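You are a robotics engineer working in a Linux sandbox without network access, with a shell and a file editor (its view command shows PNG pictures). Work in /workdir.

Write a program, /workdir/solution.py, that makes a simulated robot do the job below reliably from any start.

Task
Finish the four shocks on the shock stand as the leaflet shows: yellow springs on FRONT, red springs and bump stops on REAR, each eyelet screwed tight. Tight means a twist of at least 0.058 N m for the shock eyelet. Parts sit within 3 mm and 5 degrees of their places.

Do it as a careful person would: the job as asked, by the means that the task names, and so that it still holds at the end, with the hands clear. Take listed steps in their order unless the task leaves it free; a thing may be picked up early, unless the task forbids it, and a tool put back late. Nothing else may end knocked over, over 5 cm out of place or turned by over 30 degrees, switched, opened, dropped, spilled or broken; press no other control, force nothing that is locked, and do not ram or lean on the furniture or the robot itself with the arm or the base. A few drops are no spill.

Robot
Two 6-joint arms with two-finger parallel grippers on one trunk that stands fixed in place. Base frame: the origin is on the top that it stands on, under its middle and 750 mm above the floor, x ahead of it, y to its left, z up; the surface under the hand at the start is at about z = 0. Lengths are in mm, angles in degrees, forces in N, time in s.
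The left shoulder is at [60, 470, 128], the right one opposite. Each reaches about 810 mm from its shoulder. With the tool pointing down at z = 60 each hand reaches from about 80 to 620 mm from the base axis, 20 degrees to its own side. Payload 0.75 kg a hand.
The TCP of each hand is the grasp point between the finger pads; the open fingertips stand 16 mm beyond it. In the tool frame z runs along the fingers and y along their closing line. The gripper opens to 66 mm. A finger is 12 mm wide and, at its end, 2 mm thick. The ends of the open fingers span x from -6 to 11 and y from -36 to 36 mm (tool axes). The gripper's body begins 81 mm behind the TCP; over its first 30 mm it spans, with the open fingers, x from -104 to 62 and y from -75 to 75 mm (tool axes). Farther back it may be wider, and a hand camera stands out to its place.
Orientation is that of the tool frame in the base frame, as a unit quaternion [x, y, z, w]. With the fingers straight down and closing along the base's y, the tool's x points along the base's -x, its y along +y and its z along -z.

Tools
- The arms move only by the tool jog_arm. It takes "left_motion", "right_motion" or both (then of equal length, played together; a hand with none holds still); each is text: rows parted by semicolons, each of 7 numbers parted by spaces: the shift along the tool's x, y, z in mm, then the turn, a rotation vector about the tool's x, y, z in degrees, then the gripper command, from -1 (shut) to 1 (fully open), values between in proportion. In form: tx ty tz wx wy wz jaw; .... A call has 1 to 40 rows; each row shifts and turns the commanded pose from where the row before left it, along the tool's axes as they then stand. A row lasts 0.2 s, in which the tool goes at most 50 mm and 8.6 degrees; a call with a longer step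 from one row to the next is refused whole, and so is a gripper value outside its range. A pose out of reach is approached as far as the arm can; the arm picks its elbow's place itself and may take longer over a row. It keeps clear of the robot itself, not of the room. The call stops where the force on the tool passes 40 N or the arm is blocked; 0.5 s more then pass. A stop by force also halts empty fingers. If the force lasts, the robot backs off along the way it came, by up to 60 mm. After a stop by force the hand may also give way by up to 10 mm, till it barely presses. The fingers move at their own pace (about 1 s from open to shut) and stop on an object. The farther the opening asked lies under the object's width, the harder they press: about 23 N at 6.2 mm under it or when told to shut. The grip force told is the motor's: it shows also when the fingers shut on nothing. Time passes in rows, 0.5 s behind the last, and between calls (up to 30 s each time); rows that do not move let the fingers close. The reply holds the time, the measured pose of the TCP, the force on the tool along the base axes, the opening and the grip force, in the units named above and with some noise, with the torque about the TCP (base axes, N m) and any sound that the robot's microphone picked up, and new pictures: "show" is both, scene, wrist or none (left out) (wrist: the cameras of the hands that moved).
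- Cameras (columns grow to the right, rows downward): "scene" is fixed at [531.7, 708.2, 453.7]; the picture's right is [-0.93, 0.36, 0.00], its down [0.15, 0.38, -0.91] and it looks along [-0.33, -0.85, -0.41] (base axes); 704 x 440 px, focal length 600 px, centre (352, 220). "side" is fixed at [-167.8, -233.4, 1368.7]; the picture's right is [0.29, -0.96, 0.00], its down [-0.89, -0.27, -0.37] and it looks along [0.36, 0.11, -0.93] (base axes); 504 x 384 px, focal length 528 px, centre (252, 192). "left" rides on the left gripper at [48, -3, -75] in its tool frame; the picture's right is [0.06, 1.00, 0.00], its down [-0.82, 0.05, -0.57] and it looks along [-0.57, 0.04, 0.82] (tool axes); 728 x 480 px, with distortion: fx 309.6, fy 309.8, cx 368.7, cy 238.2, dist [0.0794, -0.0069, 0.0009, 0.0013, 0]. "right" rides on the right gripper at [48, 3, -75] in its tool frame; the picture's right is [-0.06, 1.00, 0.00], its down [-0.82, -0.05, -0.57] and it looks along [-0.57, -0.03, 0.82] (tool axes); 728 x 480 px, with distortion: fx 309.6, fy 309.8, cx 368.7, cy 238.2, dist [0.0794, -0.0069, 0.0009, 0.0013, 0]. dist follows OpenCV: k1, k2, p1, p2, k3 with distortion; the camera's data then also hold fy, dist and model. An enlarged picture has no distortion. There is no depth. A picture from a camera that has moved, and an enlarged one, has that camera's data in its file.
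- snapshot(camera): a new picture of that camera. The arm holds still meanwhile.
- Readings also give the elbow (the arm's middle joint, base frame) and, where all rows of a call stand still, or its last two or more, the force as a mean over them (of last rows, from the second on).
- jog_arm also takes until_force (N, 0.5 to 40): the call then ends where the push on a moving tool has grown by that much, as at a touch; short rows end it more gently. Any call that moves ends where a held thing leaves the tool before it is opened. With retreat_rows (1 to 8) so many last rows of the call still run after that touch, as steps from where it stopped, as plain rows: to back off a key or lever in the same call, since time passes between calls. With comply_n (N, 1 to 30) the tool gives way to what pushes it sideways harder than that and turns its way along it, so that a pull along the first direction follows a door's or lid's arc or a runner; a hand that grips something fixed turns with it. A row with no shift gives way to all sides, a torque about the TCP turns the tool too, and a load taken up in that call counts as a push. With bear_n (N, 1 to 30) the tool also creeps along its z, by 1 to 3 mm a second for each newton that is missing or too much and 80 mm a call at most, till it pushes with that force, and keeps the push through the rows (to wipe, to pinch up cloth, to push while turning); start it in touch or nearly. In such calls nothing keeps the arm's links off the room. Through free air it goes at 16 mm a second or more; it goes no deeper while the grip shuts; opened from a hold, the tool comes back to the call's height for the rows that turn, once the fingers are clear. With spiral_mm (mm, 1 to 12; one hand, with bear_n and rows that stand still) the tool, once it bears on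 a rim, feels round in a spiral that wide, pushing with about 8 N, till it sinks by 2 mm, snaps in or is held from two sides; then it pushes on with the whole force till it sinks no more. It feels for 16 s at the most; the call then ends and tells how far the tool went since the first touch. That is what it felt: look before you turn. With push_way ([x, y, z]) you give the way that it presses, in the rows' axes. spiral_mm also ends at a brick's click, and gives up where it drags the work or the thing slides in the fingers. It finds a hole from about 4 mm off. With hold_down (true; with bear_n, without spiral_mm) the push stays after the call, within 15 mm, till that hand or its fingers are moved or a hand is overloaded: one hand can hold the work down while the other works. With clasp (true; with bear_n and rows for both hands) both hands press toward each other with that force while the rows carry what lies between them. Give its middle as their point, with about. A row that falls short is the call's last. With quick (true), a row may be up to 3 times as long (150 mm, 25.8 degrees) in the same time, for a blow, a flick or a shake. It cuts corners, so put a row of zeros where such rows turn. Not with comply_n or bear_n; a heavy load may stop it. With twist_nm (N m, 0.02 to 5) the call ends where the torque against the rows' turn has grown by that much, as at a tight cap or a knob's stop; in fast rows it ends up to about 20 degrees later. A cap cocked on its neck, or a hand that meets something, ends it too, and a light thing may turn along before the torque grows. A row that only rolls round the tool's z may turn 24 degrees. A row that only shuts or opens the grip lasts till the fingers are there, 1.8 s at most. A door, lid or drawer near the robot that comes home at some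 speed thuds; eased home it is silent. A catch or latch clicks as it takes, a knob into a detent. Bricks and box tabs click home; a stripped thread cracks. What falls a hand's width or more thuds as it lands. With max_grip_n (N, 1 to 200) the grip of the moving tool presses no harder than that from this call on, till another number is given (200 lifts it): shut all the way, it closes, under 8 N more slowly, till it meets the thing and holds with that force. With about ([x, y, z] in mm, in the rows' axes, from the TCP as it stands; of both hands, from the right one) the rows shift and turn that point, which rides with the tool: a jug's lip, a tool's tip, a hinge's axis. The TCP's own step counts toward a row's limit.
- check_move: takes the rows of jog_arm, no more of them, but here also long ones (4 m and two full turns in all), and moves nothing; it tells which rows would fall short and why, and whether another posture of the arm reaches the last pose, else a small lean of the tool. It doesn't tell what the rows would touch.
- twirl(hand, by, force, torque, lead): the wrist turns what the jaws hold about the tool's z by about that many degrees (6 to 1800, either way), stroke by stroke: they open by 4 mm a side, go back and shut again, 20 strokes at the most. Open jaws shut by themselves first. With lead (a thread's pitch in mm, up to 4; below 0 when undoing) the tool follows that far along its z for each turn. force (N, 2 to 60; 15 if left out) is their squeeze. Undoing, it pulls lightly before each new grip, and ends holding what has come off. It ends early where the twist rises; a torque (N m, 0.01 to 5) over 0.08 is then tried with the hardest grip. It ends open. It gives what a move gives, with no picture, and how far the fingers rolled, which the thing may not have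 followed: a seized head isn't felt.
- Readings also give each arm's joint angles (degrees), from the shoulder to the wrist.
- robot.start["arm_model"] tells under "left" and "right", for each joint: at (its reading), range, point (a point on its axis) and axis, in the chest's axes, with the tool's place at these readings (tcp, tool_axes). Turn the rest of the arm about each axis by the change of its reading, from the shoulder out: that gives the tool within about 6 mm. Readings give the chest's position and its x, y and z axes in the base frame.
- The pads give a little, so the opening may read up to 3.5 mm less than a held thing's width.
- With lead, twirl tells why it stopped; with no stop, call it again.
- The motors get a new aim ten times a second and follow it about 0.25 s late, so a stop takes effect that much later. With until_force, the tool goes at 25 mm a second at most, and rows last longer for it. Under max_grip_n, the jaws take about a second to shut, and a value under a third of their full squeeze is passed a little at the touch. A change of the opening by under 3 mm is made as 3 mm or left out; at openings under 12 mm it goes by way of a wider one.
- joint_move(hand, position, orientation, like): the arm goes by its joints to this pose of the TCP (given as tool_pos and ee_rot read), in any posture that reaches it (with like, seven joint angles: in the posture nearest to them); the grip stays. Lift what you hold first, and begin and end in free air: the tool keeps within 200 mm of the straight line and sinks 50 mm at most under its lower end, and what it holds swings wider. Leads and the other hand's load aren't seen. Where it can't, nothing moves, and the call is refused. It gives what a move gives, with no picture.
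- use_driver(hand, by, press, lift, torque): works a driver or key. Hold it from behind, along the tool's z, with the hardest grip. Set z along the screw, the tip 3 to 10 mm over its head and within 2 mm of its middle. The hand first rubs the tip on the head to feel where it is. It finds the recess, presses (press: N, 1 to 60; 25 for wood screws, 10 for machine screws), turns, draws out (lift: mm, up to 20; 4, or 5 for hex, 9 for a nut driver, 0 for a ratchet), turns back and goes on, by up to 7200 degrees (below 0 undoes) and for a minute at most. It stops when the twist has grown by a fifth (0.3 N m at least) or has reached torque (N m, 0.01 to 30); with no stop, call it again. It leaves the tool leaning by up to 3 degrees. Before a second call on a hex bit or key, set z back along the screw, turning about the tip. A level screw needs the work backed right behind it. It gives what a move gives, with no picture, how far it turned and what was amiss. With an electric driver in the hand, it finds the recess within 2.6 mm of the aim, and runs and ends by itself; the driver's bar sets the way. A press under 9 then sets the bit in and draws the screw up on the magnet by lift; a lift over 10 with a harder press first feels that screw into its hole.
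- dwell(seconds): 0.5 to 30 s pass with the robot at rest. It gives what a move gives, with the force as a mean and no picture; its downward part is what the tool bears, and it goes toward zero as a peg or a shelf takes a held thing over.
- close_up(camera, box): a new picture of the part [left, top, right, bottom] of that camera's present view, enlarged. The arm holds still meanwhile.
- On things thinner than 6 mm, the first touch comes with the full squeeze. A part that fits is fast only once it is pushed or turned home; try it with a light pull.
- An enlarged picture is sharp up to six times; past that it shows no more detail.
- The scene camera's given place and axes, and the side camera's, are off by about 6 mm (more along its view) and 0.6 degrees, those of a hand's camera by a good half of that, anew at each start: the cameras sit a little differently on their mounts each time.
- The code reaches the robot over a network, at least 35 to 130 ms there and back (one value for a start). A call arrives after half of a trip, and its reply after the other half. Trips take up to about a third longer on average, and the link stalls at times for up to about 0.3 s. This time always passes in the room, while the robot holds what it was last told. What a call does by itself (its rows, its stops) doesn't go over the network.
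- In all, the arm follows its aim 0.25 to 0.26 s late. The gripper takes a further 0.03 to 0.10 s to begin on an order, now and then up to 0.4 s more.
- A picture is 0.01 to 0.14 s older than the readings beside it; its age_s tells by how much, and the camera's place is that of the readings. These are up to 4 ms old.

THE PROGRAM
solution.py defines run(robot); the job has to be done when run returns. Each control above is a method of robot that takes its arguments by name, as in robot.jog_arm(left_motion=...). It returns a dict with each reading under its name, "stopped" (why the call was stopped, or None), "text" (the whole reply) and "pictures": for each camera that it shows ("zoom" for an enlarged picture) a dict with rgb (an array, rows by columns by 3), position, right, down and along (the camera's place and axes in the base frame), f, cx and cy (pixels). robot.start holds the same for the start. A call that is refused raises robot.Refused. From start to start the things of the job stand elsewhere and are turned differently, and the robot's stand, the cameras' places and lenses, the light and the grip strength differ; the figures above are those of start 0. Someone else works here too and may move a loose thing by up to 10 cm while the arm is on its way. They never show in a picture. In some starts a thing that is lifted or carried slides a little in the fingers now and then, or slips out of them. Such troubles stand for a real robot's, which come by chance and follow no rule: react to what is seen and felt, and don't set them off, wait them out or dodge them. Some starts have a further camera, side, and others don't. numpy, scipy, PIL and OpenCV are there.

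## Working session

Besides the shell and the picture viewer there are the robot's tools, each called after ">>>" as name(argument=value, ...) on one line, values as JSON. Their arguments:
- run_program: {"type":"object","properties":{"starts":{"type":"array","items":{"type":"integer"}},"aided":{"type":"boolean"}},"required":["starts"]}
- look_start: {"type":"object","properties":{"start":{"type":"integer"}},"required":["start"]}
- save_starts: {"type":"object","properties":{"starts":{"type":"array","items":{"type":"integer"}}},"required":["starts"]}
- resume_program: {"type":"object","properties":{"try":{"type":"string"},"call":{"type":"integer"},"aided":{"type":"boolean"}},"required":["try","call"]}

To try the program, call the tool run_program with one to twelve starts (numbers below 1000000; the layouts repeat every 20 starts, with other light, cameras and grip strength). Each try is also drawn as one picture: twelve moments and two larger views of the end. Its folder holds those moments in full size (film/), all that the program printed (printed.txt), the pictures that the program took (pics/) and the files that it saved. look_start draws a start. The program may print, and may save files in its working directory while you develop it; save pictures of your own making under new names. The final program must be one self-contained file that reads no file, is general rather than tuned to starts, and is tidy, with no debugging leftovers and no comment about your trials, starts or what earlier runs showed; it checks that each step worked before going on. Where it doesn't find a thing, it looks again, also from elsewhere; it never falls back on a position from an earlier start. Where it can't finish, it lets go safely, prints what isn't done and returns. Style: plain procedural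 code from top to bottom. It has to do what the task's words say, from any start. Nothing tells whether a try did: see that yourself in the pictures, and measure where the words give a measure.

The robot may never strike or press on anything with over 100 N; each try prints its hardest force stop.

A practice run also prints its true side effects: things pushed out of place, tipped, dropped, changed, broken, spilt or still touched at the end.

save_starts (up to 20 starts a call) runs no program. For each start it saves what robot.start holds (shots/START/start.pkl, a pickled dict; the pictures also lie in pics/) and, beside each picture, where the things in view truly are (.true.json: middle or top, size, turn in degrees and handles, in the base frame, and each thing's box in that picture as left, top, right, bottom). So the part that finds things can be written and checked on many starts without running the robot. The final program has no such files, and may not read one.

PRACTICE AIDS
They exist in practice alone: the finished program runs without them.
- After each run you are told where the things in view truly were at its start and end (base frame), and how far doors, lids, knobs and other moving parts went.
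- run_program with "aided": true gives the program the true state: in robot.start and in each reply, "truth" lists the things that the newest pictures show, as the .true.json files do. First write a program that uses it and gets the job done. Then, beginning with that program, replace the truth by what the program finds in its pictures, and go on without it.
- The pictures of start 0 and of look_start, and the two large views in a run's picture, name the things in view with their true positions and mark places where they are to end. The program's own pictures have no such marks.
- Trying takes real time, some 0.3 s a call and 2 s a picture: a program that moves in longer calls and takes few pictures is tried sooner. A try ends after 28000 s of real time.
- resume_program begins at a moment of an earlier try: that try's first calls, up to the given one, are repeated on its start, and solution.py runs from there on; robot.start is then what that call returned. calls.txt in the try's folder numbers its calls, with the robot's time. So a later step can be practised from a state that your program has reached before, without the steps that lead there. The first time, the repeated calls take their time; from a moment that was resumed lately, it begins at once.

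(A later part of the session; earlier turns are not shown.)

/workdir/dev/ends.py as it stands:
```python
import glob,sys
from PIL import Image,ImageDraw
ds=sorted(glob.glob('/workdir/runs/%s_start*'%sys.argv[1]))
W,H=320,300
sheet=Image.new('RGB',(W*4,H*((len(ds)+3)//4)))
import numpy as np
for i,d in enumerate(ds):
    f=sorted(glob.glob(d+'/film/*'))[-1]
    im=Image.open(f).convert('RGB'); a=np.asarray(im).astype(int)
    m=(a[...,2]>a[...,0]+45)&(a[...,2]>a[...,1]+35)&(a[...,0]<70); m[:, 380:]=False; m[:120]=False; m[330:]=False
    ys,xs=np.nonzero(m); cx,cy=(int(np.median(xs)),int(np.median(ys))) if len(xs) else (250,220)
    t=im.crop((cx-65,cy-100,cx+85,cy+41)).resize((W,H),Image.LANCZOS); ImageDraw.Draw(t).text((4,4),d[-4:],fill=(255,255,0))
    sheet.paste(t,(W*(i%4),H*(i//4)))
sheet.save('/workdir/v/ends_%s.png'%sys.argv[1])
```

>>> run_program(starts=[1024,1025,1026,1027,1028,1029,1030,1031,1032,1033,1034,1035])

```text
start 1024: the program ran to its end; ended at 1954 s after 1026 calls; force stops 0; side effects: none; picture: runs/055_start1024/film.png
truly, at the start (base frame, mm): preload collar middle [193.0, 261.0, 5.0], turned -114.0 degrees; short spring middle [439.0, 263.0, 47.0], turned 60.0 degrees; spring cup middle [419.0, 366.0, 6.0], turned 81.0 degrees; preload collar middle [530.0, -239.0, 5.0], turned -170.0 degrees; short spring middle [430.0, -135.0, 47.0], turned -90.0 degrees; spring cup middle [381.0, -337.0, 6.0], turned -8.0 degrees; preload collar middle [198.0, 334.0, 12.0], turned -98.0 degrees; long spring middle [430.0, 185.0, 54.0], turned -90.0 degrees; spring cup middle [237.0, 129.0, 22.0], turned -113.0 degrees; bump stop middle [430.0, 301.0, 22.0], turned -90.0 degrees; preload collar middle [507.0, -289.0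, 5.0], turned -24.0 degrees; long spring middle [430.0, -193.0, 54.0], turned -90.0 degrees; spring cup middle [305.0, -223.0, 22.0], turned -155.0 degrees; shock eyelet middle [270.0, 301.0, 30.0], turned -90.0 degrees; shock eyelet middle [266.0, -265.0, 21.0], turned 31.0 degrees; shock eyelet middle [350.0, 301.0, 30.0], turned -90.0 degrees
truly, at the end (base frame, mm): preload collar middle [350.0, 53.0, 50.0], turned 4.0 degrees; short spring middle [350.0, 109.0, 86.0], turned 42.0 degrees; spring cup middle [350.0, 109.0, 120.0], turned -69.0 degrees; preload collar middle [350.0, -3.0, 50.0], turned -108.0 degrees; short spring middle [351.0, 54.0, 86.0], turned -17.0 degrees; spring cup middle [350.0, -59.0, 134.0], turned 138.0 degrees; preload collar middle [351.0, 109.0, 50.0], turned -76.0 degrees; long spring middle [350.0, -3.0, 93.0], turned -122.0 degrees; spring cup middle [351.0, 53.0, 120.0], turned -87.0 degrees; bump stop middle [350.0, -3.0, 108.0], turned -80.0 degrees; preload collar middle [350.0, -59.0, 50.0], turned -83.0 degrees; long spring middle [351.0, -59.0, 93.0], turned -62.0 degrees; spring cup middle [350.0, -3.0, 134.0], turned -145.0 degrees; bump stop middle [350.0, -59.0, 108.0], turned -23.0 degrees; shock eyelet middle [350.0, 53.0, 140.0], turned -89.0 degrees; shock eyelet middle [350.0, -59.0, 154.0], turned -90.0 degrees
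The eyelet of the outer REAR shock is tight at 0.16 N m, its ring 2 degrees off the stand's line.
The eyelet of the inner REAR shock is tight at 0.17 N m, its ring 1 degrees off the stand's line.
The eyelet of the inner FRONT shock is tight at 0.19 N m, its ring 1 degrees off the stand's line.
The eyelet of the outer FRONT shock is tight at 0.18 N m, its ring 0 degrees off the stand's line.
All four shocks are finished.

start 1025: the program ran to its end; ended at 2148 s after 1081 calls; force stops 0; side effects: none; picture: runs/055_start1025/film.png
truly, at the start (base frame, mm): preload collar middle [196.0, 151.0, 5.0], turned -46.0 degrees; short spring middle [442.0, 163.0, 47.0], turned -43.0 degrees; spring cup middle [245.0, 39.0, 22.0], turned 126.0 degrees; preload collar middle [500.0, -340.0, 13.0], turned -146.0 degrees; short spring middle [430.0, -235.0, 47.0], turned -90.0 degrees; spring cup middle [443.0, -409.0, 6.0], turned -105.0 degrees; preload collar middle [235.0, -98.0, 21.0], turned -147.0 degrees; long spring middle [430.0, 85.0, 54.0], turned -90.0 degrees; spring cup middle [322.0, 244.0, 13.0], turned 5.0 degrees; bump stop middle [430.0, 201.0, 22.0], turned -90.0 degrees; preload collar middle [374.0, -435.0, 5.0], turned -167.0 degrees; long spring middle [430.0, -293.0, 54.0], turned -90.0 degrees; spring cup middle [282.0, -427.0, 6.0], turned -159.0 degrees; bump stop middle [446.0, -344.0, 22.0], turned 115.0 degrees; shock eyelet middle [280.0, 215.0, 21.0], turned -37.0 degrees; shock eyelet middle [270.0, -351.0, 30.0], turned -90.0 degrees
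truly, at the end (base frame, mm): preload collar middle [351.0, 9.0, 50.0], turned 75.0 degrees; short spring middle [351.0, 9.0, 86.0], turned 15.0 degrees; spring cup middle [351.0, -47.0, 120.0], turned 60.0 degrees; preload collar middle [351.0, -102.0, 50.0], turned -155.0 degrees; short spring middle [350.0, -47.0, 86.0], turned -92.0 degrees; spring cup middle [351.0, -103.0, 134.0], turned 174.0 degrees; preload collar middle [351.0, -47.0, 50.0], turned -164.0 degrees; long spring middle [351.0, -103.0, 93.0], turned -61.0 degrees; spring cup middle [351.0, 9.0, 120.0], turned -152.0 degrees; bump stop middle [351.0, -103.0, 108.0], turned -79.0 degrees; preload collar middle [351.0, -159.0, 50.0], turned 14.0 degrees; long spring middle [351.0, -159.0, 93.0], turned -76.0 degrees; spring cup middle [351.0, -159.0, 134.0], turned 4.0 degrees; bump stop middle [351.0, -158.0, 108.0], turned 124.0 degrees; shock eyelet middle [351.0, 9.0, 140.0], turned 87.0 degrees; shock eyelet middle [351.0, -103.0, 154.0], turned 88.0 degrees
The eyelet of the outer REAR shock is tight at 0.20 N m, its ring 2 degrees off the stand's line.
The eyelet of the inner REAR shock is tight at 0.22 N m, its ring 1 degrees off the stand's line.
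The eyelet of the inner FRONT shock is tight at 0.19 N m, its ring 3 degrees off the stand's line.
The eyelet of the outer FRONT shock is tight at 0.14 N m, its ring 2 degrees off the stand's line.
All four shocks are finished.

start 1026: the program ran to its end; ended at 2032 s after 1058 calls; force stops 0; side effects: none; picture: runs/055_start1026/film.png
truly, at the start (base frame, mm): preload collar middle [189.0, 288.0, 5.0], turned 58.0 degrees; short spring middle [430.0, 193.0, 47.0], turned -90.0 degrees; spring cup middle [264.0, 62.0, 22.0], turned -107.0 degrees; preload collar middle [336.0, -179.0, 21.0], turned -21.0 degrees; short spring middle [413.0, -198.0, 47.0], turned 57.0 degrees; spring cup middle [288.0, -377.0, 6.0], turned 11.0 degrees; preload collar middle [266.0, -80.0, 21.0], turned 56.0 degrees; long spring middle [430.0, 135.0, 54.0], turned -90.0 degrees; spring cup middle [285.0, -32.0, 22.0], turned 7.0 degrees; preload collar middle [201.0, -295.0, 13.0], turned 171.0 degrees; long spring middle [430.0, -243.0, 54.0], turned -90.0 degrees; spring cup middle [465.0, -371.0, 6.0], turned -124.0 degrees; bump stop middle [430.0, -301.0, 22.0], turned -90.0 degrees; shock eyelet middle [270.0, 251.0, 30.0], turned -90.0 degrees; shock eyelet middle [254.0, -318.0, 21.0], turned 180.0 degrees; shock eyelet middle [350.0, 251.0, 30.0], turned -90.0 degrees
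truly, at the end (base frame, mm): preload collar middle [351.0, 60.0, 50.0], turned 176.0 degrees; short spring middle [351.0, 60.0, 86.0], turned -77.0 degrees; spring cup middle [350.0, 60.0, 120.0], turned 44.0 degrees; preload collar middle [350.0, -52.0, 50.0], turned 111.0 degrees; short spring middle [350.0, 4.0, 86.0], turned 132.0 degrees; spring cup middle [350.0, -108.0, 134.0], turned 163.0 degrees; preload collar middle [351.0, 4.0, 50.0], turned 107.0 degrees; long spring middle [350.0, -52.0, 93.0], turned -76.0 degrees; spring cup middle [350.0, 4.0, 120.0], turned 23.0 degrees; bump stop middle [350.0, -52.0, 108.0], turned -82.0 degrees; preload collar middle [350.0, -108.0, 50.0], turned 95.0 degrees; long spring middle [350.0, -108.0, 93.0], turned -77.0 degrees; spring cup middle [350.0, -52.0, 134.0], turned 23.0 degrees; bump stop middle [350.0, -108.0, 108.0], turned -69.0 degrees; shock eyelet middle [351.0, 4.0, 140.0], turned -85.0 degrees; shock eyelet middle [350.0, -108.0, 154.0], turned -91.0 degrees
Mishap: the collar is no longer where it was.
The eyelet of the outer REAR shock is tight at 0.22 N m, its ring 1 degrees off the stand's line.
The eyelet of the inner REAR shock is tight at 0.17 N m, its ring 0 degrees off the stand's line.
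The eyelet of the inner FRONT shock is tight at 0.19 N m, its ring 5 degrees off the stand's line.
The eyelet of the outer FRONT shock is tight at 0.15 N m, its ring 0 degrees off the stand's line.
All four shocks are finished.

start 1027: the program ran to its end; ended at 1921 s after 986 calls; force stops 0; side effects: none; picture: runs/055_start1027/film.png
truly, at the start (base frame, mm): preload collar middle [227.0, 97.0, 21.0], turned 24.0 degrees; short spring middle [430.0, 165.0, 47.0], turned -93.0 degrees; spring cup middle [410.0, -59.0, 22.0], turned -171.0 degrees; preload collar middle [359.0, -376.0, 21.0], turned -129.0 degrees; short spring middle [430.0, -235.0, 47.0], turned -90.0 degrees; spring cup middle [221.0, -334.0, 22.0], turned 108.0 degrees; preload collar middle [199.0, 149.0, 12.0], turned 104.0 degrees; long spring middle [416.0, 67.0, 54.0], turned -40.0 degrees; spring cup middle [344.0, 98.0, 22.0], turned -94.0 degrees; bump stop middle [430.0, 201.0, 22.0], turned -90.0 degrees; preload collar middle [502.0, -327.0, 12.0], turned -132.0 degrees; long spring middle [430.0, -293.0, 54.0], turned -90.0 degrees; spring cup middle [202.0, -267.0, 12.0], turned -39.0 degrees; bump stop middle [430.0, -351.0, 22.0], turned -90.0 degrees; shock eyelet middle [270.0, 201.0, 30.0], turned -90.0 degrees; shock eyelet middle [270.0, -351.0, 30.0], turned -90.0 degrees
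truly, at the end (base frame, mm): preload collar middle [351.0, -46.0, 50.0], turned 100.0 degrees; short spring middle [350.0, 9.0, 86.0], turned -65.0 degrees; spring cup middle [351.0, -47.0, 120.0], turned 95.0 degrees; preload collar middle [351.0, -158.0, 50.0], turned 172.0 degrees; short spring middle [351.0, -46.0, 86.0], turned -91.0 degrees; spring cup middle [351.0, -158.0, 134.0], turned 1.0 degrees; preload collar middle [350.0, 10.0, 50.0], turned -165.0 degrees; long spring middle [351.0, -102.0, 93.0], turned -27.0 degrees; spring cup middle [351.0, 9.0, 120.0], turned -111.0 degrees; bump stop middle [351.0, -103.0, 108.0], turned -61.0 degrees; preload collar middle [350.0, -102.0, 50.0], turned -138.0 degrees; long spring middle [351.0, -158.0, 93.0], turned -77.0 degrees; spring cup middle [351.0, -102.0, 134.0], turned -124.0 degrees; bump stop middle [351.0, -158.0, 108.0], turned -67.0 degrees; shock eyelet middle [351.0, -46.0, 140.0], turned -91.0 degrees; shock eyelet middle [351.0, -158.0, 154.0], turned 88.0 degrees
The eyelet of the outer REAR shock is tight at 0.18 N m, its ring 6 degrees off the stand's line.
The eyelet of the inner REAR shock is tight at 0.15 N m, its ring 2 degrees off the stand's line.
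The eyelet of the inner FRONT shock is tight at 0.19 N m, its ring 0 degrees off the stand's line.
The eyelet of the outer FRONT shock is tight at 0.14 N m, its ring 0 degrees off the stand's line.
All four shocks are finished.

start 1028: the program ran to its end; ended at 1748 s after 940 calls; force stops 0; side effects: none; picture: runs/055_start1028/film.png
truly, at the start (base frame, mm): preload collar middle [180.0, 263.0, 5.0], turned -38.0 degrees; short spring middle [426.0, 266.0, 47.0], turned 61.0 degrees; spring cup middle [418.0, 34.0, 22.0], turned -77.0 degrees; preload collar middle [234.0, -342.0, 5.0], turned 155.0 degrees; short spring middle [430.0, -135.0, 47.0], turned -90.0 degrees; spring cup middle [470.0, -279.0, 22.0], turned -117.0 degrees; preload collar middle [425.0, 93.0, 21.0], turned 4.0 degrees; long spring middle [430.0, 185.0, 54.0], turned -90.0 degrees; spring cup middle [479.0, 177.0, 22.0], turned -109.0 degrees; bump stop middle [430.0, 301.0, 22.0], turned -90.0 degrees; preload collar middle [202.0, -113.0, 13.0], turned -90.0 degrees; long spring middle [430.0, -193.0, 54.0], turned -90.0 degrees; spring cup middle [314.0, -323.0, 6.0], turned -98.0 degrees; bump stop middle [430.0, -251.0, 22.0], turned -90.0 degrees; shock eyelet middle [270.0, 301.0, 30.0], turned -90.0 degrees; shock eyelet middle [270.0, -251.0, 30.0], turned -90.0 degrees
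truly, at the end (base frame, mm): preload collar middle [351.0, 109.0, 50.0], turned 36.0 degrees; short spring middle [351.0, 109.0, 86.0], turned 90.0 degrees; spring cup middle [351.0, 53.0, 120.0], turned -33.0 degrees; preload collar middle [351.0, -59.0, 50.0], turned -44.0 degrees; short spring middle [350.0, 53.0, 86.0], turned -93.0 degrees; spring cup middle [351.0, -3.0, 134.0], turned -57.0 degrees; preload collar middle [351.0, 53.0, 50.0], turned -88.0 degrees; long spring middle [351.0, -3.0, 93.0], turned -135.0 degrees; spring cup middle [351.0, 109.0, 120.0], turned -95.0 degrees; bump stop middle [351.0, -3.0, 108.0], turned -58.0 degrees; preload collar middle [351.0, -3.0, 50.0], turned -166.0 degrees; long spring middle [350.0, -59.0, 93.0], turned -78.0 degrees; spring cup middle [351.0, -58.0, 134.0], turned 49.0 degrees; bump stop middle [351.0, -58.0, 108.0], turned -96.0 degrees; shock eyelet middle [351.0, 53.0, 140.0], turned -90.0 degrees; shock eyelet middle [351.0, -59.0, 154.0], turned 89.0 degrees
The eyelet of the outer REAR shock is tight at 0.21 N m, its ring 0 degrees off the stand's line.
The eyelet of the inner REAR shock is tight at 0.19 N m, its ring 1 degrees off the stand's line.
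The eyelet of the inner FRONT shock is tight at 0.17 N m, its ring 1 degrees off the stand's line.
The eyelet of the outer FRONT shock is tight at 0.19 N m, its ring 1 degrees off the stand's line.
All four shocks are finished.

start 1029: the program ran to its end; ended at 1841 s after 974 calls; force stops 0; side effects: none; picture: runs/055_start1029/film.png
truly, at the start (base frame, mm): preload collar middle [355.0, 249.0, 21.0], turned 3.0 degrees; short spring middle [447.0, 256.0, 47.0], turned -104.0 degrees; spring cup middle [226.0, 138.0, 22.0], turned 105.0 degrees; preload collar middle [511.0, -241.0, 5.0], turned -79.0 degrees; short spring middle [430.0, -135.0, 47.0], turned -90.0 degrees; spring cup middle [201.0, -296.0, 6.0], turned 166.0 degrees; preload collar middle [254.0, -47.0, 21.0], turned 162.0 degrees; long spring middle [430.0, 185.0, 54.0], turned -90.0 degrees; spring cup middle [414.0, 0.0, 22.0], turned -28.0 degrees; bump stop middle [430.0, 301.0, 22.0], turned -90.0 degrees; long spring middle [430.0, -193.0, 54.0], turned -90.0 degrees; spring cup middle [396.0, -304.0, 6.0], turned -162.0 degrees; bump stop middle [430.0, -251.0, 22.0], turned -90.0 degrees; shock eyelet middle [270.0, 301.0, 30.0], turned -90.0 degrees; shock eyelet middle [270.0, -251.0, 30.0], turned -90.0 degrees; shock eyelet middle [350.0, 301.0, 30.0], turned -90.0 degrees
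truly, at the end (base frame, mm): preload collar middle [351.0, 108.0, 50.0], turned 17.0 degrees; short spring middle [350.0, 109.0, 86.0], turned 179.0 degrees; spring cup middle [351.0, 109.0, 120.0], turned 119.0 degrees; preload collar middle [351.0, -3.0, 50.0], turned -33.0 degrees; short spring middle [350.0, 52.0, 86.0], turned -17.0 degrees; spring cup middle [350.0, -4.0, 134.0], turned -51.0 degrees; preload collar middle [351.0, 52.0, 50.0], turned -106.0 degrees; long spring middle [351.0, -4.0, 93.0], turned -136.0 degrees; spring cup middle [351.0, 52.0, 120.0], turned 43.0 degrees; preload collar middle [351.0, -59.0, 50.0], turned 119.0 degrees; long spring middle [351.0, -59.0, 93.0], turned -61.0 degrees; spring cup middle [351.0, -59.0, 134.0], turned 167.0 degrees; bump stop middle [351.0, -59.0, 108.0], turned -60.0 degrees; shock eyelet middle [351.0, 53.0, 140.0], turned -90.0 degrees; shock eyelet middle [351.0, -59.0, 154.0], turned 89.0 degrees; shock eyelet middle [351.0, 109.0, 140.0], turned -92.0 degrees
Mishap: the collar is no longer where it was.
The eyelet of the outer REAR shock is tight at 0.13 N m, its ring 2 degrees off the stand's line.
The eyelet of the inner REAR shock is tight at 0.18 N m, its ring 1 degrees off the stand's line.
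The eyelet of the inner FRONT shock is tight at 0.17 N m, its ring 3 degrees off the stand's line.
The eyelet of the outer FRONT shock is tight at 0.17 N m, its ring 2 degrees off the stand's line.
All four shocks are finished.

start 1030: the program ran to its end; ended at 1704 s after 903 calls; force stops 0; side effects: none; picture: runs/055_start1030/film.png
truly, at the start (base frame, mm): preload collar middle [182.0, -75.0, 5.0], turned 124.0 degrees; short spring middle [430.0, 243.0, 47.0], turned -90.0 degrees; spring cup middle [197.0, -7.0, 6.0], turned -21.0 degrees; preload collar middle [346.0, -300.0, 5.0], turned -59.0 degrees; short spring middle [430.0, -135.0, 47.0], turned -90.0 degrees; spring cup middle [176.0, -159.0, 6.0], turned -31.0 degrees; preload collar middle [266.0, -43.0, 21.0], turned 92.0 degrees; long spring middle [430.0, 185.0, 54.0], turned -90.0 degrees; spring cup middle [232.0, 138.0, 22.0], turned 107.0 degrees; bump stop middle [430.0, 301.0, 22.0], turned -90.0 degrees; preload collar middle [279.0, -131.0, 21.0], turned -154.0 degrees; long spring middle [430.0, -193.0, 54.0], turned -90.0 degrees; spring cup middle [485.0, -254.0, 22.0], turned -163.0 degrees; bump stop middle [429.0, -269.0, 22.0], turned -115.0 degrees; shock eyelet middle [270.0, 301.0, 30.0], turned -90.0 degrees; shock eyelet middle [270.0, -251.0, 30.0], turned -90.0 degrees
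truly, at the end (base frame, mm): preload collar middle [350.0, 52.0, 50.0], turned -86.0 degrees; short spring middle [350.0, 108.0, 86.0], turned -62.0 degrees; spring cup middle [351.0, 52.0, 120.0], turned -83.0 degrees; preload collar middle [351.0, -60.0, 50.0], turned -89.0 degrees; short spring middle [351.0, 53.0, 86.0], turned -92.0 degrees; spring cup middle [351.0, -4.0, 134.0], turned -156.0 degrees; preload collar middle [351.0, 108.0, 50.0], turned -163.0 degrees; long spring middle [351.0, -4.0, 93.0], turned -121.0 degrees; spring cup middle [350.0, 109.0, 120.0], turned 151.0 degrees; bump stop middle [351.0, -4.0, 108.0], turned -79.0 degrees; preload collar middle [351.0, -3.0, 50.0], turned 173.0 degrees; long spring middle [351.0, -59.0, 93.0], turned -76.0 degrees; spring cup middle [351.0, -59.0, 134.0], turned -134.0 degrees; bump stop middle [351.0, -60.0, 108.0], turned -145.0 degrees; shock eyelet middle [351.0, 52.0, 140.0], turned -90.0 degrees; shock eyelet middle [351.0, -60.0, 154.0], turned 90.0 degrees
The eyelet of the outer REAR shock is tight at 0.17 N m, its ring 1 degrees off the stand's line.
The eyelet of the inner REAR shock is tight at 0.19 N m, its ring 1 degrees off the stand's line.
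The eyelet of the inner FRONT shock is tight at 0.14 N m, its ring 1 degrees off the stand's line.
The eyelet of the outer FRONT shock is tight at 0.14 N m, its ring 1 degrees off the stand's line.
All four shocks are finished.

start 1031: the program ran to its end; ended at 1726 s after 936 calls; force stops 0; side effects: none; picture: runs/055_start1031/film.png
truly, at the start (base frame, mm): preload collar middle [178.0, 149.0, 5.0], turned -10.0 degrees; short spring middle [430.0, 243.0, 47.0], turned -90.0 degrees; spring cup middle [449.0, -80.0, 22.0], turned 12.0 degrees; preload collar middle [371.0, -318.0, 5.0], turned -56.0 degrees; short spring middle [430.0, -160.0, 47.0], turned -21.0 degrees; spring cup middle [222.0, -259.0, 22.0], turned -80.0 degrees; preload collar middle [171.0, 235.0, 5.0], turned -37.0 degrees; long spring middle [430.0, 185.0, 54.0], turned -90.0 degrees; spring cup middle [414.0, 49.0, 22.0], turned 139.0 degrees; bump stop middle [430.0, 301.0, 22.0], turned -90.0 degrees; preload collar middle [518.0, -299.0, 5.0], turned -63.0 degrees; long spring middle [435.0, -214.0, 54.0], turned 96.0 degrees; spring cup middle [255.0, -135.0, 22.0], turned -179.0 degrees; bump stop middle [430.0, -251.0, 22.0], turned -90.0 degrees; shock eyelet middle [261.0, 318.0, 21.0], turned 160.0 degrees; shock eyelet middle [270.0, -251.0, 30.0], turned -90.0 degrees
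truly, at the end (base frame, mm): preload collar middle [351.0, 53.0, 50.0], turned 108.0 degrees; short spring middle [351.0, 108.0, 86.0], turned -61.0 degrees; spring cup middle [351.0, 53.0, 120.0], turned -19.0 degrees; preload collar middle [351.0, -59.0, 50.0], turned 77.0 degrees; short spring middle [351.0, 53.0, 86.0], turned 82.0 degrees; spring cup middle [351.0, -59.0, 134.0], turned -38.0 degrees; preload collar middle [351.0, 108.0, 50.0], turned -24.0 degrees; long spring middle [351.0, -3.0, 93.0], turned -135.0 degrees; spring cup middle [351.0, 109.0, 120.0], turned -134.0 degrees; bump stop middle [351.0, -3.0, 108.0], turned -82.0 degrees; preload collar middle [351.0, -3.0, 50.0], turned -5.0 degrees; long spring middle [350.0, -59.0, 93.0], turned 125.0 degrees; spring cup middle [351.0, -3.0, 134.0], turned 148.0 degrees; bump stop middle [351.0, -59.0, 108.0], turned -100.0 degrees; shock eyelet middle [351.0, 109.0, 140.0], turned -92.0 degrees; shock eyelet middle [351.0, -59.0, 154.0], turned 88.0 degrees
The eyelet of the outer REAR shock is tight at 0.17 N m, its ring 1 degrees off the stand's line.
Mishap: the right arm was stopped: the pose is out of reach.
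The eyelet of the inner REAR shock is tight at 0.18 N m, its ring 2 degrees off the stand's line.
The eyelet of the inner FRONT shock is tight at 0.19 N m, its ring 3 degrees off the stand's line.
The eyelet of the outer FRONT shock is tight at 0.20 N m, its ring 3 degrees off the stand's line.
All four shocks are finished.

start 1032: the program ran to its end; ended at 1922 s after 960 calls; force stops 0; side effects: none; picture: runs/055_start1032/film.png
truly, at the start (base frame, mm): preload collar middle [180.0, 80.0, 5.0], turned 39.0 degrees; short spring middle [430.0, 143.0, 47.0], turned -90.0 degrees; spring cup middle [199.0, 186.0, 10.0], turned 24.0 degrees; preload collar middle [171.0, -346.0, 5.0], turned 45.0 degrees; short spring middle [430.0, -235.0, 47.0], turned -90.0 degrees; spring cup middle [415.0, -409.0, 6.0], turned -74.0 degrees; preload collar middle [190.0, 243.0, 5.0], turned 8.0 degrees; long spring middle [415.0, 101.0, 54.0], turned 52.0 degrees; spring cup middle [479.0, 71.0, 22.0], turned 24.0 degrees; bump stop middle [430.0, 201.0, 22.0], turned -90.0 degrees; preload collar middle [486.0, -350.0, 21.0], turned 28.0 degrees; long spring middle [430.0, -293.0, 54.0], turned -90.0 degrees; spring cup middle [347.0, -243.0, 22.0], turned 157.0 degrees; bump stop middle [421.0, -360.0, 22.0], turned 135.0 degrees; shock eyelet middle [270.0, 201.0, 30.0], turned -90.0 degrees; shock eyelet middle [256.0, -368.0, 21.0], turned 106.0 degrees
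truly, at the end (base frame, mm): preload collar middle [351.0, -47.0, 50.0], turned -171.0 degrees; short spring middle [351.0, 9.0, 86.0], turned -46.0 degrees; spring cup middle [351.0, 9.0, 120.0], turned 122.0 degrees; preload collar middle [351.0, -103.0, 50.0], turned -136.0 degrees; short spring middle [350.0, -47.0, 86.0], turned -91.0 degrees; spring cup middle [351.0, -159.0, 134.0], turned 73.0 degrees; preload collar middle [350.0, 9.0, 50.0], turned 158.0 degrees; long spring middle [351.0, -104.0, 93.0], turned 66.0 degrees; spring cup middle [350.0, -47.0, 120.0], turned -7.0 degrees; bump stop middle [350.0, -103.0, 108.0], turned -37.0 degrees; preload collar middle [351.0, -159.0, 50.0], turned 87.0 degrees; long spring middle [351.0, -159.0, 93.0], turned -76.0 degrees; spring cup middle [351.0, -103.0, 134.0], turned -86.0 degrees; bump stop middle [350.0, -159.0, 108.0], turned 135.0 degrees; shock eyelet middle [351.0, -47.0, 140.0], turned -91.0 degrees; shock eyelet middle [350.0, -159.0, 154.0], turned -89.0 degrees
The eyelet of the outer REAR shock is tight at 0.18 N m, its ring 1 degrees off the stand's line.
The eyelet of the inner REAR shock is tight at 0.18 N m, its ring 3 degrees off the stand's line.
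The eyelet of the inner FRONT shock is tight at 0.19 N m, its ring 0 degrees off the stand's line.
The eyelet of the outer FRONT shock is tight at 0.20 N m, its ring 1 degrees off the stand's line.
All four shocks are finished.

start 1033: the program ran to its end; ended at 1857 s after 982 calls; force stops 0; side effects: none; picture: runs/055_start1033/film.png
truly, at the start (base frame, mm): preload collar middle [442.0, 113.0, 21.0], turned 71.0 degrees; short spring middle [430.0, 243.0, 47.0], turned -90.0 degrees; spring cup middle [201.0, 150.0, 13.0], turned 96.0 degrees; preload collar middle [201.0, -185.0, 13.0], turned 25.0 degrees; short spring middle [430.0, -135.0, 47.0], turned -90.0 degrees; spring cup middle [477.0, -237.0, 22.0], turned 64.0 degrees; preload collar middle [195.0, 40.0, 5.0], turned -107.0 degrees; long spring middle [430.0, 185.0, 54.0], turned -90.0 degrees; spring cup middle [419.0, -65.0, 22.0], turned -15.0 degrees; bump stop middle [430.0, 301.0, 22.0], turned -90.0 degrees; preload collar middle [323.0, -349.0, 5.0], turned -159.0 degrees; long spring middle [430.0, -193.0, 54.0], turned -90.0 degrees; spring cup middle [256.0, -322.0, 6.0], turned 90.0 degrees; bump stop middle [430.0, -251.0, 22.0], turned -90.0 degrees; shock eyelet middle [270.0, 301.0, 30.0], turned -90.0 degrees; shock eyelet middle [277.0, -270.0, 21.0], turned 54.0 degrees
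truly, at the end (base frame, mm): preload collar middle [351.0, 109.0, 50.0], turned 54.0 degrees; short spring middle [350.0, 109.0, 86.0], turned -76.0 degrees; spring cup middle [350.0, 109.0, 120.0], turned -170.0 degrees; preload collar middle [350.0, -3.0, 50.0], turned -151.0 degrees; short spring middle [350.0, 52.0, 86.0], turned -92.0 degrees; spring cup middle [350.0, -3.0, 134.0], turned 91.0 degrees; preload collar middle [351.0, 53.0, 50.0], turned 13.0 degrees; long spring middle [350.0, -3.0, 93.0], turned -122.0 degrees; spring cup middle [350.0, 53.0, 120.0], turned -63.0 degrees; bump stop middle [351.0, -3.0, 108.0], turned -82.0 degrees; preload collar middle [351.0, -59.0, 50.0], turned -12.0 degrees; long spring middle [351.0, -59.0, 93.0], turned -62.0 degrees; spring cup middle [350.0, -59.0, 134.0], turned -121.0 degrees; bump stop middle [350.0, -59.0, 108.0], turned -53.0 degrees; shock eyelet middle [350.0, 53.0, 140.0], turned -91.0 degrees; shock eyelet middle [350.0, -59.0, 154.0], turned 90.0 degrees
The eyelet of the outer REAR shock is tight at 0.13 N m, its ring 2 degrees off the stand's line.
The eyelet of the inner REAR shock is tight at 0.16 N m, its ring 1 degrees off the stand's line.
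The eyelet of the inner FRONT shock is tight at 0.13 N m, its ring 0 degrees off the stand's line.
The eyelet of the outer FRONT shock is tight at 0.17 N m, its ring 2 degrees off the stand's line.
All four shocks are finished.

start 1034: the program ran to its end; ended at 2039 s after 1033 calls; force stops 0; side effects: none; picture: runs/055_start1034/film.png
truly, at the start (base frame, mm): preload collar middle [252.0, 75.0, 21.0], turned -64.0 degrees; short spring middle [430.0, 243.0, 47.0], turned -90.0 degrees; spring cup middle [371.0, 352.0, 6.0], turned -82.0 degrees; preload collar middle [176.0, -277.0, 5.0], turned -38.0 degrees; short spring middle [430.0, -135.0, 47.0], turned -90.0 degrees; spring cup middle [505.0, -293.0, 6.0], turned -36.0 degrees; preload collar middle [255.0, 7.0, 21.0], turned -132.0 degrees; long spring middle [430.0, 185.0, 54.0], turned -90.0 degrees; spring cup middle [322.0, 364.0, 6.0], turned 17.0 degrees; bump stop middle [430.0, 301.0, 22.0], turned -90.0 degrees; preload collar middle [176.0, -216.0, 5.0], turned 156.0 degrees; long spring middle [412.0, -208.0, 54.0], turned -15.0 degrees; spring cup middle [453.0, -339.0, 6.0], turned 176.0 degrees; bump stop middle [430.0, -251.0, 22.0], turned -90.0 degrees; shock eyelet middle [270.0, 301.0, 30.0], turned -90.0 degrees; shock eyelet middle [255.0, -245.0, 21.0], turned 56.0 degrees
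truly, at the end (base frame, mm): preload collar middle [351.0, 109.0, 50.0], turned -20.0 degrees; short spring middle [350.0, 109.0, 86.0], turned -107.0 degrees; spring cup middle [351.0, 53.0, 120.0], turned -39.0 degrees; preload collar middle [351.0, -59.0, 50.0], turned -129.0 degrees; short spring middle [351.0, 53.0, 86.0], turned -76.0 degrees; spring cup middle [351.0, -3.0, 134.0], turned 96.0 degrees; preload collar middle [351.0, 53.0, 50.0], turned -72.0 degrees; long spring middle [351.0, -3.0, 93.0], turned -136.0 degrees; spring cup middle [350.0, 109.0, 120.0], turned 73.0 degrees; bump stop middle [351.0, -3.0, 108.0], turned -80.0 degrees; preload collar middle [351.0, -3.0, 50.0], turned 8.0 degrees; long spring middle [351.0, -59.0, 93.0], turned -1.0 degrees; spring cup middle [351.0, -59.0, 134.0], turned -36.0 degrees; bump stop middle [351.0, -59.0, 108.0], turned -145.0 degrees; shock eyelet middle [351.0, 53.0, 140.0], turned -91.0 degrees; shock eyelet middle [351.0, -3.0, 154.0], turned -89.0 degrees
Mishap: the collar is no longer where it was.
The eyelet of the outer REAR shock is tight at 0.18 N m, its ring 2 degrees off the stand's line.
Mishap: the fingers are not on the flats of the eyelet.
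The eyelet of the inner REAR shock is tight at 0.18 N m, its ring 1 degrees off the stand's line.
The eyelet of the inner FRONT shock is tight at 0.14 N m, its ring 1 degrees off the stand's line.
The eyelet of the outer FRONT shock is tight at 0.19 N m, its ring 2 degrees off the stand's line.
All four shocks are finished.

start 1035: the program ran to its end; ended at 1884 s after 975 calls; force stops 0; side effects: none; picture: runs/055_start1035/film.png
truly, at the start (base frame, mm): preload collar middle [238.0, 204.0, 21.0], turned 12.0 degrees; short spring middle [430.0, 243.0, 47.0], turned -90.0 degrees; spring cup middle [199.0, 113.0, 12.0], turned 112.0 degrees; preload collar middle [385.0, -324.0, 5.0], turned -121.0 degrees; short spring middle [430.0, -135.0, 47.0], turned -90.0 degrees; spring cup middle [226.0, -213.0, 22.0], turned -48.0 degrees; preload collar middle [174.0, 200.0, 5.0], turned 159.0 degrees; long spring middle [430.0, 185.0, 54.0], turned -90.0 degrees; spring cup middle [261.0, 276.0, 22.0], turned -140.0 degrees; bump stop middle [430.0, 301.0, 22.0], turned -90.0 degrees; preload collar middle [332.0, -321.0, 5.0], turned 84.0 degrees; long spring middle [430.0, -193.0, 54.0], turned -90.0 degrees; spring cup middle [474.0, -319.0, 6.0], turned 141.0 degrees; bump stop middle [421.0, -256.0, 22.0], turned -47.0 degrees; shock eyelet middle [267.0, 319.0, 21.0], turned 72.0 degrees; shock eyelet middle [270.0, -251.0, 30.0], turned -90.0 degrees
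truly, at the end (base frame, mm): preload collar middle [351.0, 110.0, 50.0], turned 41.0 degrees; short spring middle [350.0, 110.0, 86.0], turned -106.0 degrees; spring cup middle [351.0, 53.0, 120.0], turned 180.0 degrees; preload collar middle [350.0, -58.0, 50.0], turned 28.0 degrees; short spring middle [351.0, 53.0, 86.0], turned -92.0 degrees; spring cup middle [350.0, -2.0, 134.0], turned -140.0 degrees; preload collar middle [351.0, 54.0, 50.0], turned 84.0 degrees; long spring middle [350.0, -2.0, 93.0], turned -136.0 degrees; spring cup middle [350.0, 110.0, 120.0], turned -83.0 degrees; bump stop middle [350.0, -2.0, 108.0], turned -81.0 degrees; preload collar middle [350.0, -3.0, 50.0], turned 171.0 degrees; long spring middle [350.0, -59.0, 93.0], turned -77.0 degrees; spring cup middle [350.0, -59.0, 134.0], turned -85.0 degrees; bump stop middle [350.0, -58.0, 108.0], turned -9.0 degrees; shock eyelet middle [351.0, 110.0, 140.0], turned -89.0 degrees; shock eyelet middle [350.0, -58.0, 154.0], turned 91.0 degrees
The eyelet of the outer REAR shock is tight at 0.16 N m, its ring 0 degrees off the stand's line.
The eyelet of the inner REAR shock is tight at 0.13 N m, its ring 0 degrees off the stand's line.
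The eyelet of the inner FRONT shock is tight at 0.13 N m, its ring 1 degrees off the stand's line.
The eyelet of the outer FRONT shock is tight at 0.16 N m, its ring 1 degrees off the stand's line.
All four shocks are finished.
```

```bash
cd /workdir && cmp solution.py v/cand_055.py && echo same && wc -l solution.py && python3 dev/ends.py 055 && ls -la v/ends_055.png
```

```text
same
2251 solution.py
-rw-r--r-- 1 agent agent 1378446 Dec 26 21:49 v/ends_055.png
```

View /workdir/v/ends_055.png

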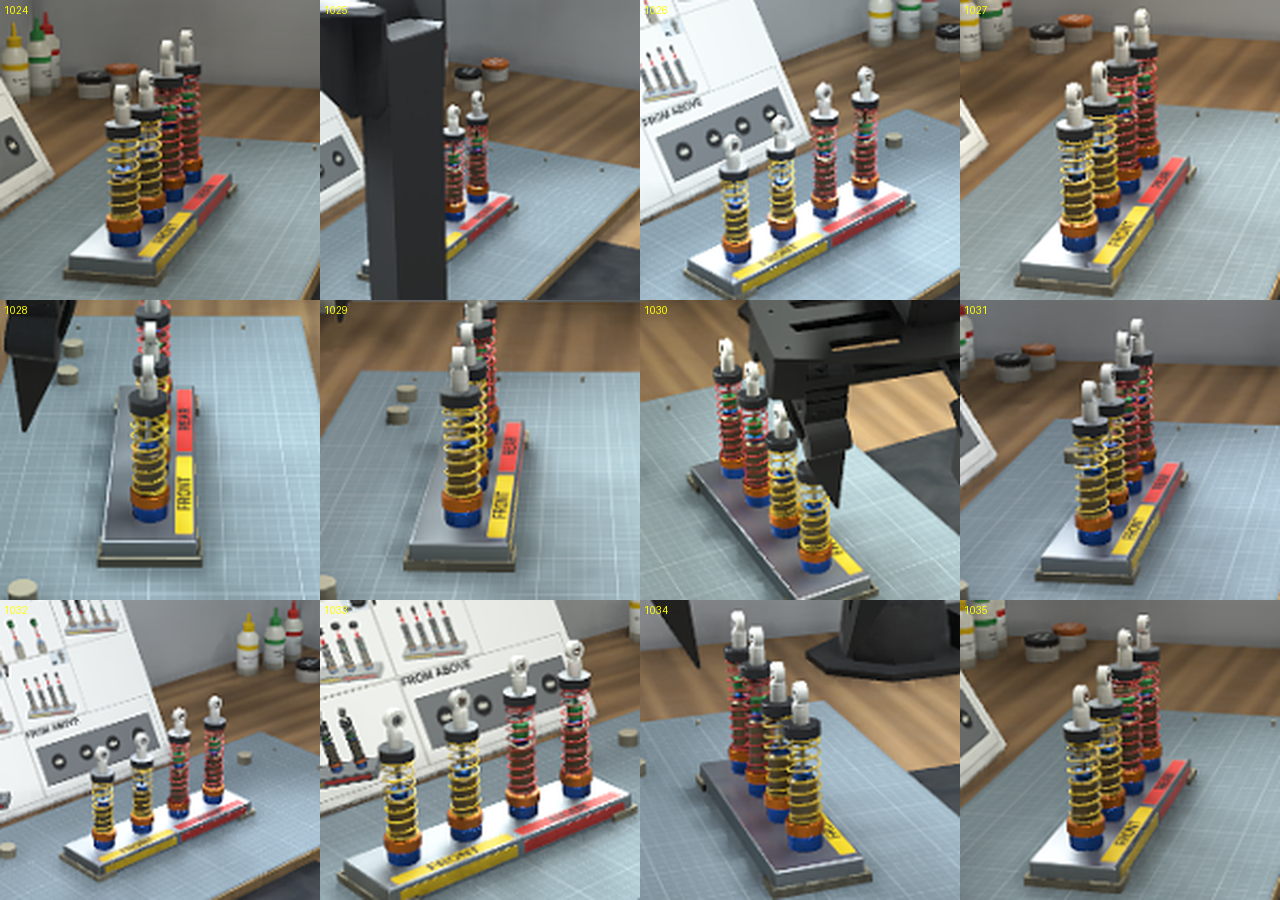

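```bash
cd /workdir && grep -nE "open\(|pickle|np\.load|imread|imwrite|\.save\(|truth|#D|start 0|trial|earlier run|import " solution.py | head -40; ls
```

```text
6:from itertools import product
8:import cv2
9:import numpy as np
10:from scipy.ndimage import map_coordinates
11:from scipy.optimize import least_squares
12:from scipy.spatial.transform import Rotation
__pycache__
build.py
dev
pics
runs
shots
solution.py
src
start0
v
```

```bash
cd /workdir && cat dev/ends.py; ls runs | tail -15; ls runs/055* | head -60
```

```text
import glob,sys
from PIL import Image,ImageDraw
ds=sorted(glob.glob('/workdir/runs/%s_start*'%sys.argv[1]))
W,H=320,300
sheet=Image.new('RGB',(W*4,H*((len(ds)+3)//4)))
import numpy as np
for i,d in enumerate(ds):
    f=sorted(glob.glob(d+'/film/*'))[-1]
    im=Image.open(f).convert('RGB'); a=np.asarray(im).astype(int)
    m=(a[...,2]>a[...,0]+45)&(a[...,2]>a[...,1]+35)&(a[...,0]<70); m[:, 380:]=False; m[:120]=False; m[330:]=False
    ys,xs=np.nonzero(m); cx,cy=(int(np.median(xs)),int(np.median(ys))) if len(xs) else (250,220)
    t=im.crop((cx-65,cy-100,cx+85,cy+41)).resize((W,H),Image.LANCZOS); ImageDraw.Draw(t).text((4,4),d[-4:],fill=(255,255,0))
    sheet.paste(t,(W*(i%4),H*(i//4)))
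sheet.save('/workdir/v/ends_%s.png'%sys.argv[1])
053_start1022
053_start1023
054_start1014
055_start1024
055_start1025
055_start1026
055_start1027
055_start1028
055_start1029
055_start1030
055_start1031
055_start1032
055_start1033
055_start1034
055_start1035
runs/055_start1024:
calls.txt
film
film.png
pics
printed.txt
solution.py

runs/055_start1025:
calls.txt
film
film.png
pics
printed.txt
solution.py

runs/055_start1026:
calls.txt
film
film.png
pics
printed.txt
solution.py

runs/055_start1027:
calls.txt
film
film.png
pics
printed.txt
solution.py

runs/055_start1028:
calls.txt
film
film.png
pics
printed.txt
solution.py

runs/055_start1029:
calls.txt
film
film.png
pics
printed.txt
solution.py

runs/055_start1030:
calls.txt
film
film.png
pics
printed.txt
solution.py

runs/055_start1031:
calls.txt
film
film.png
```

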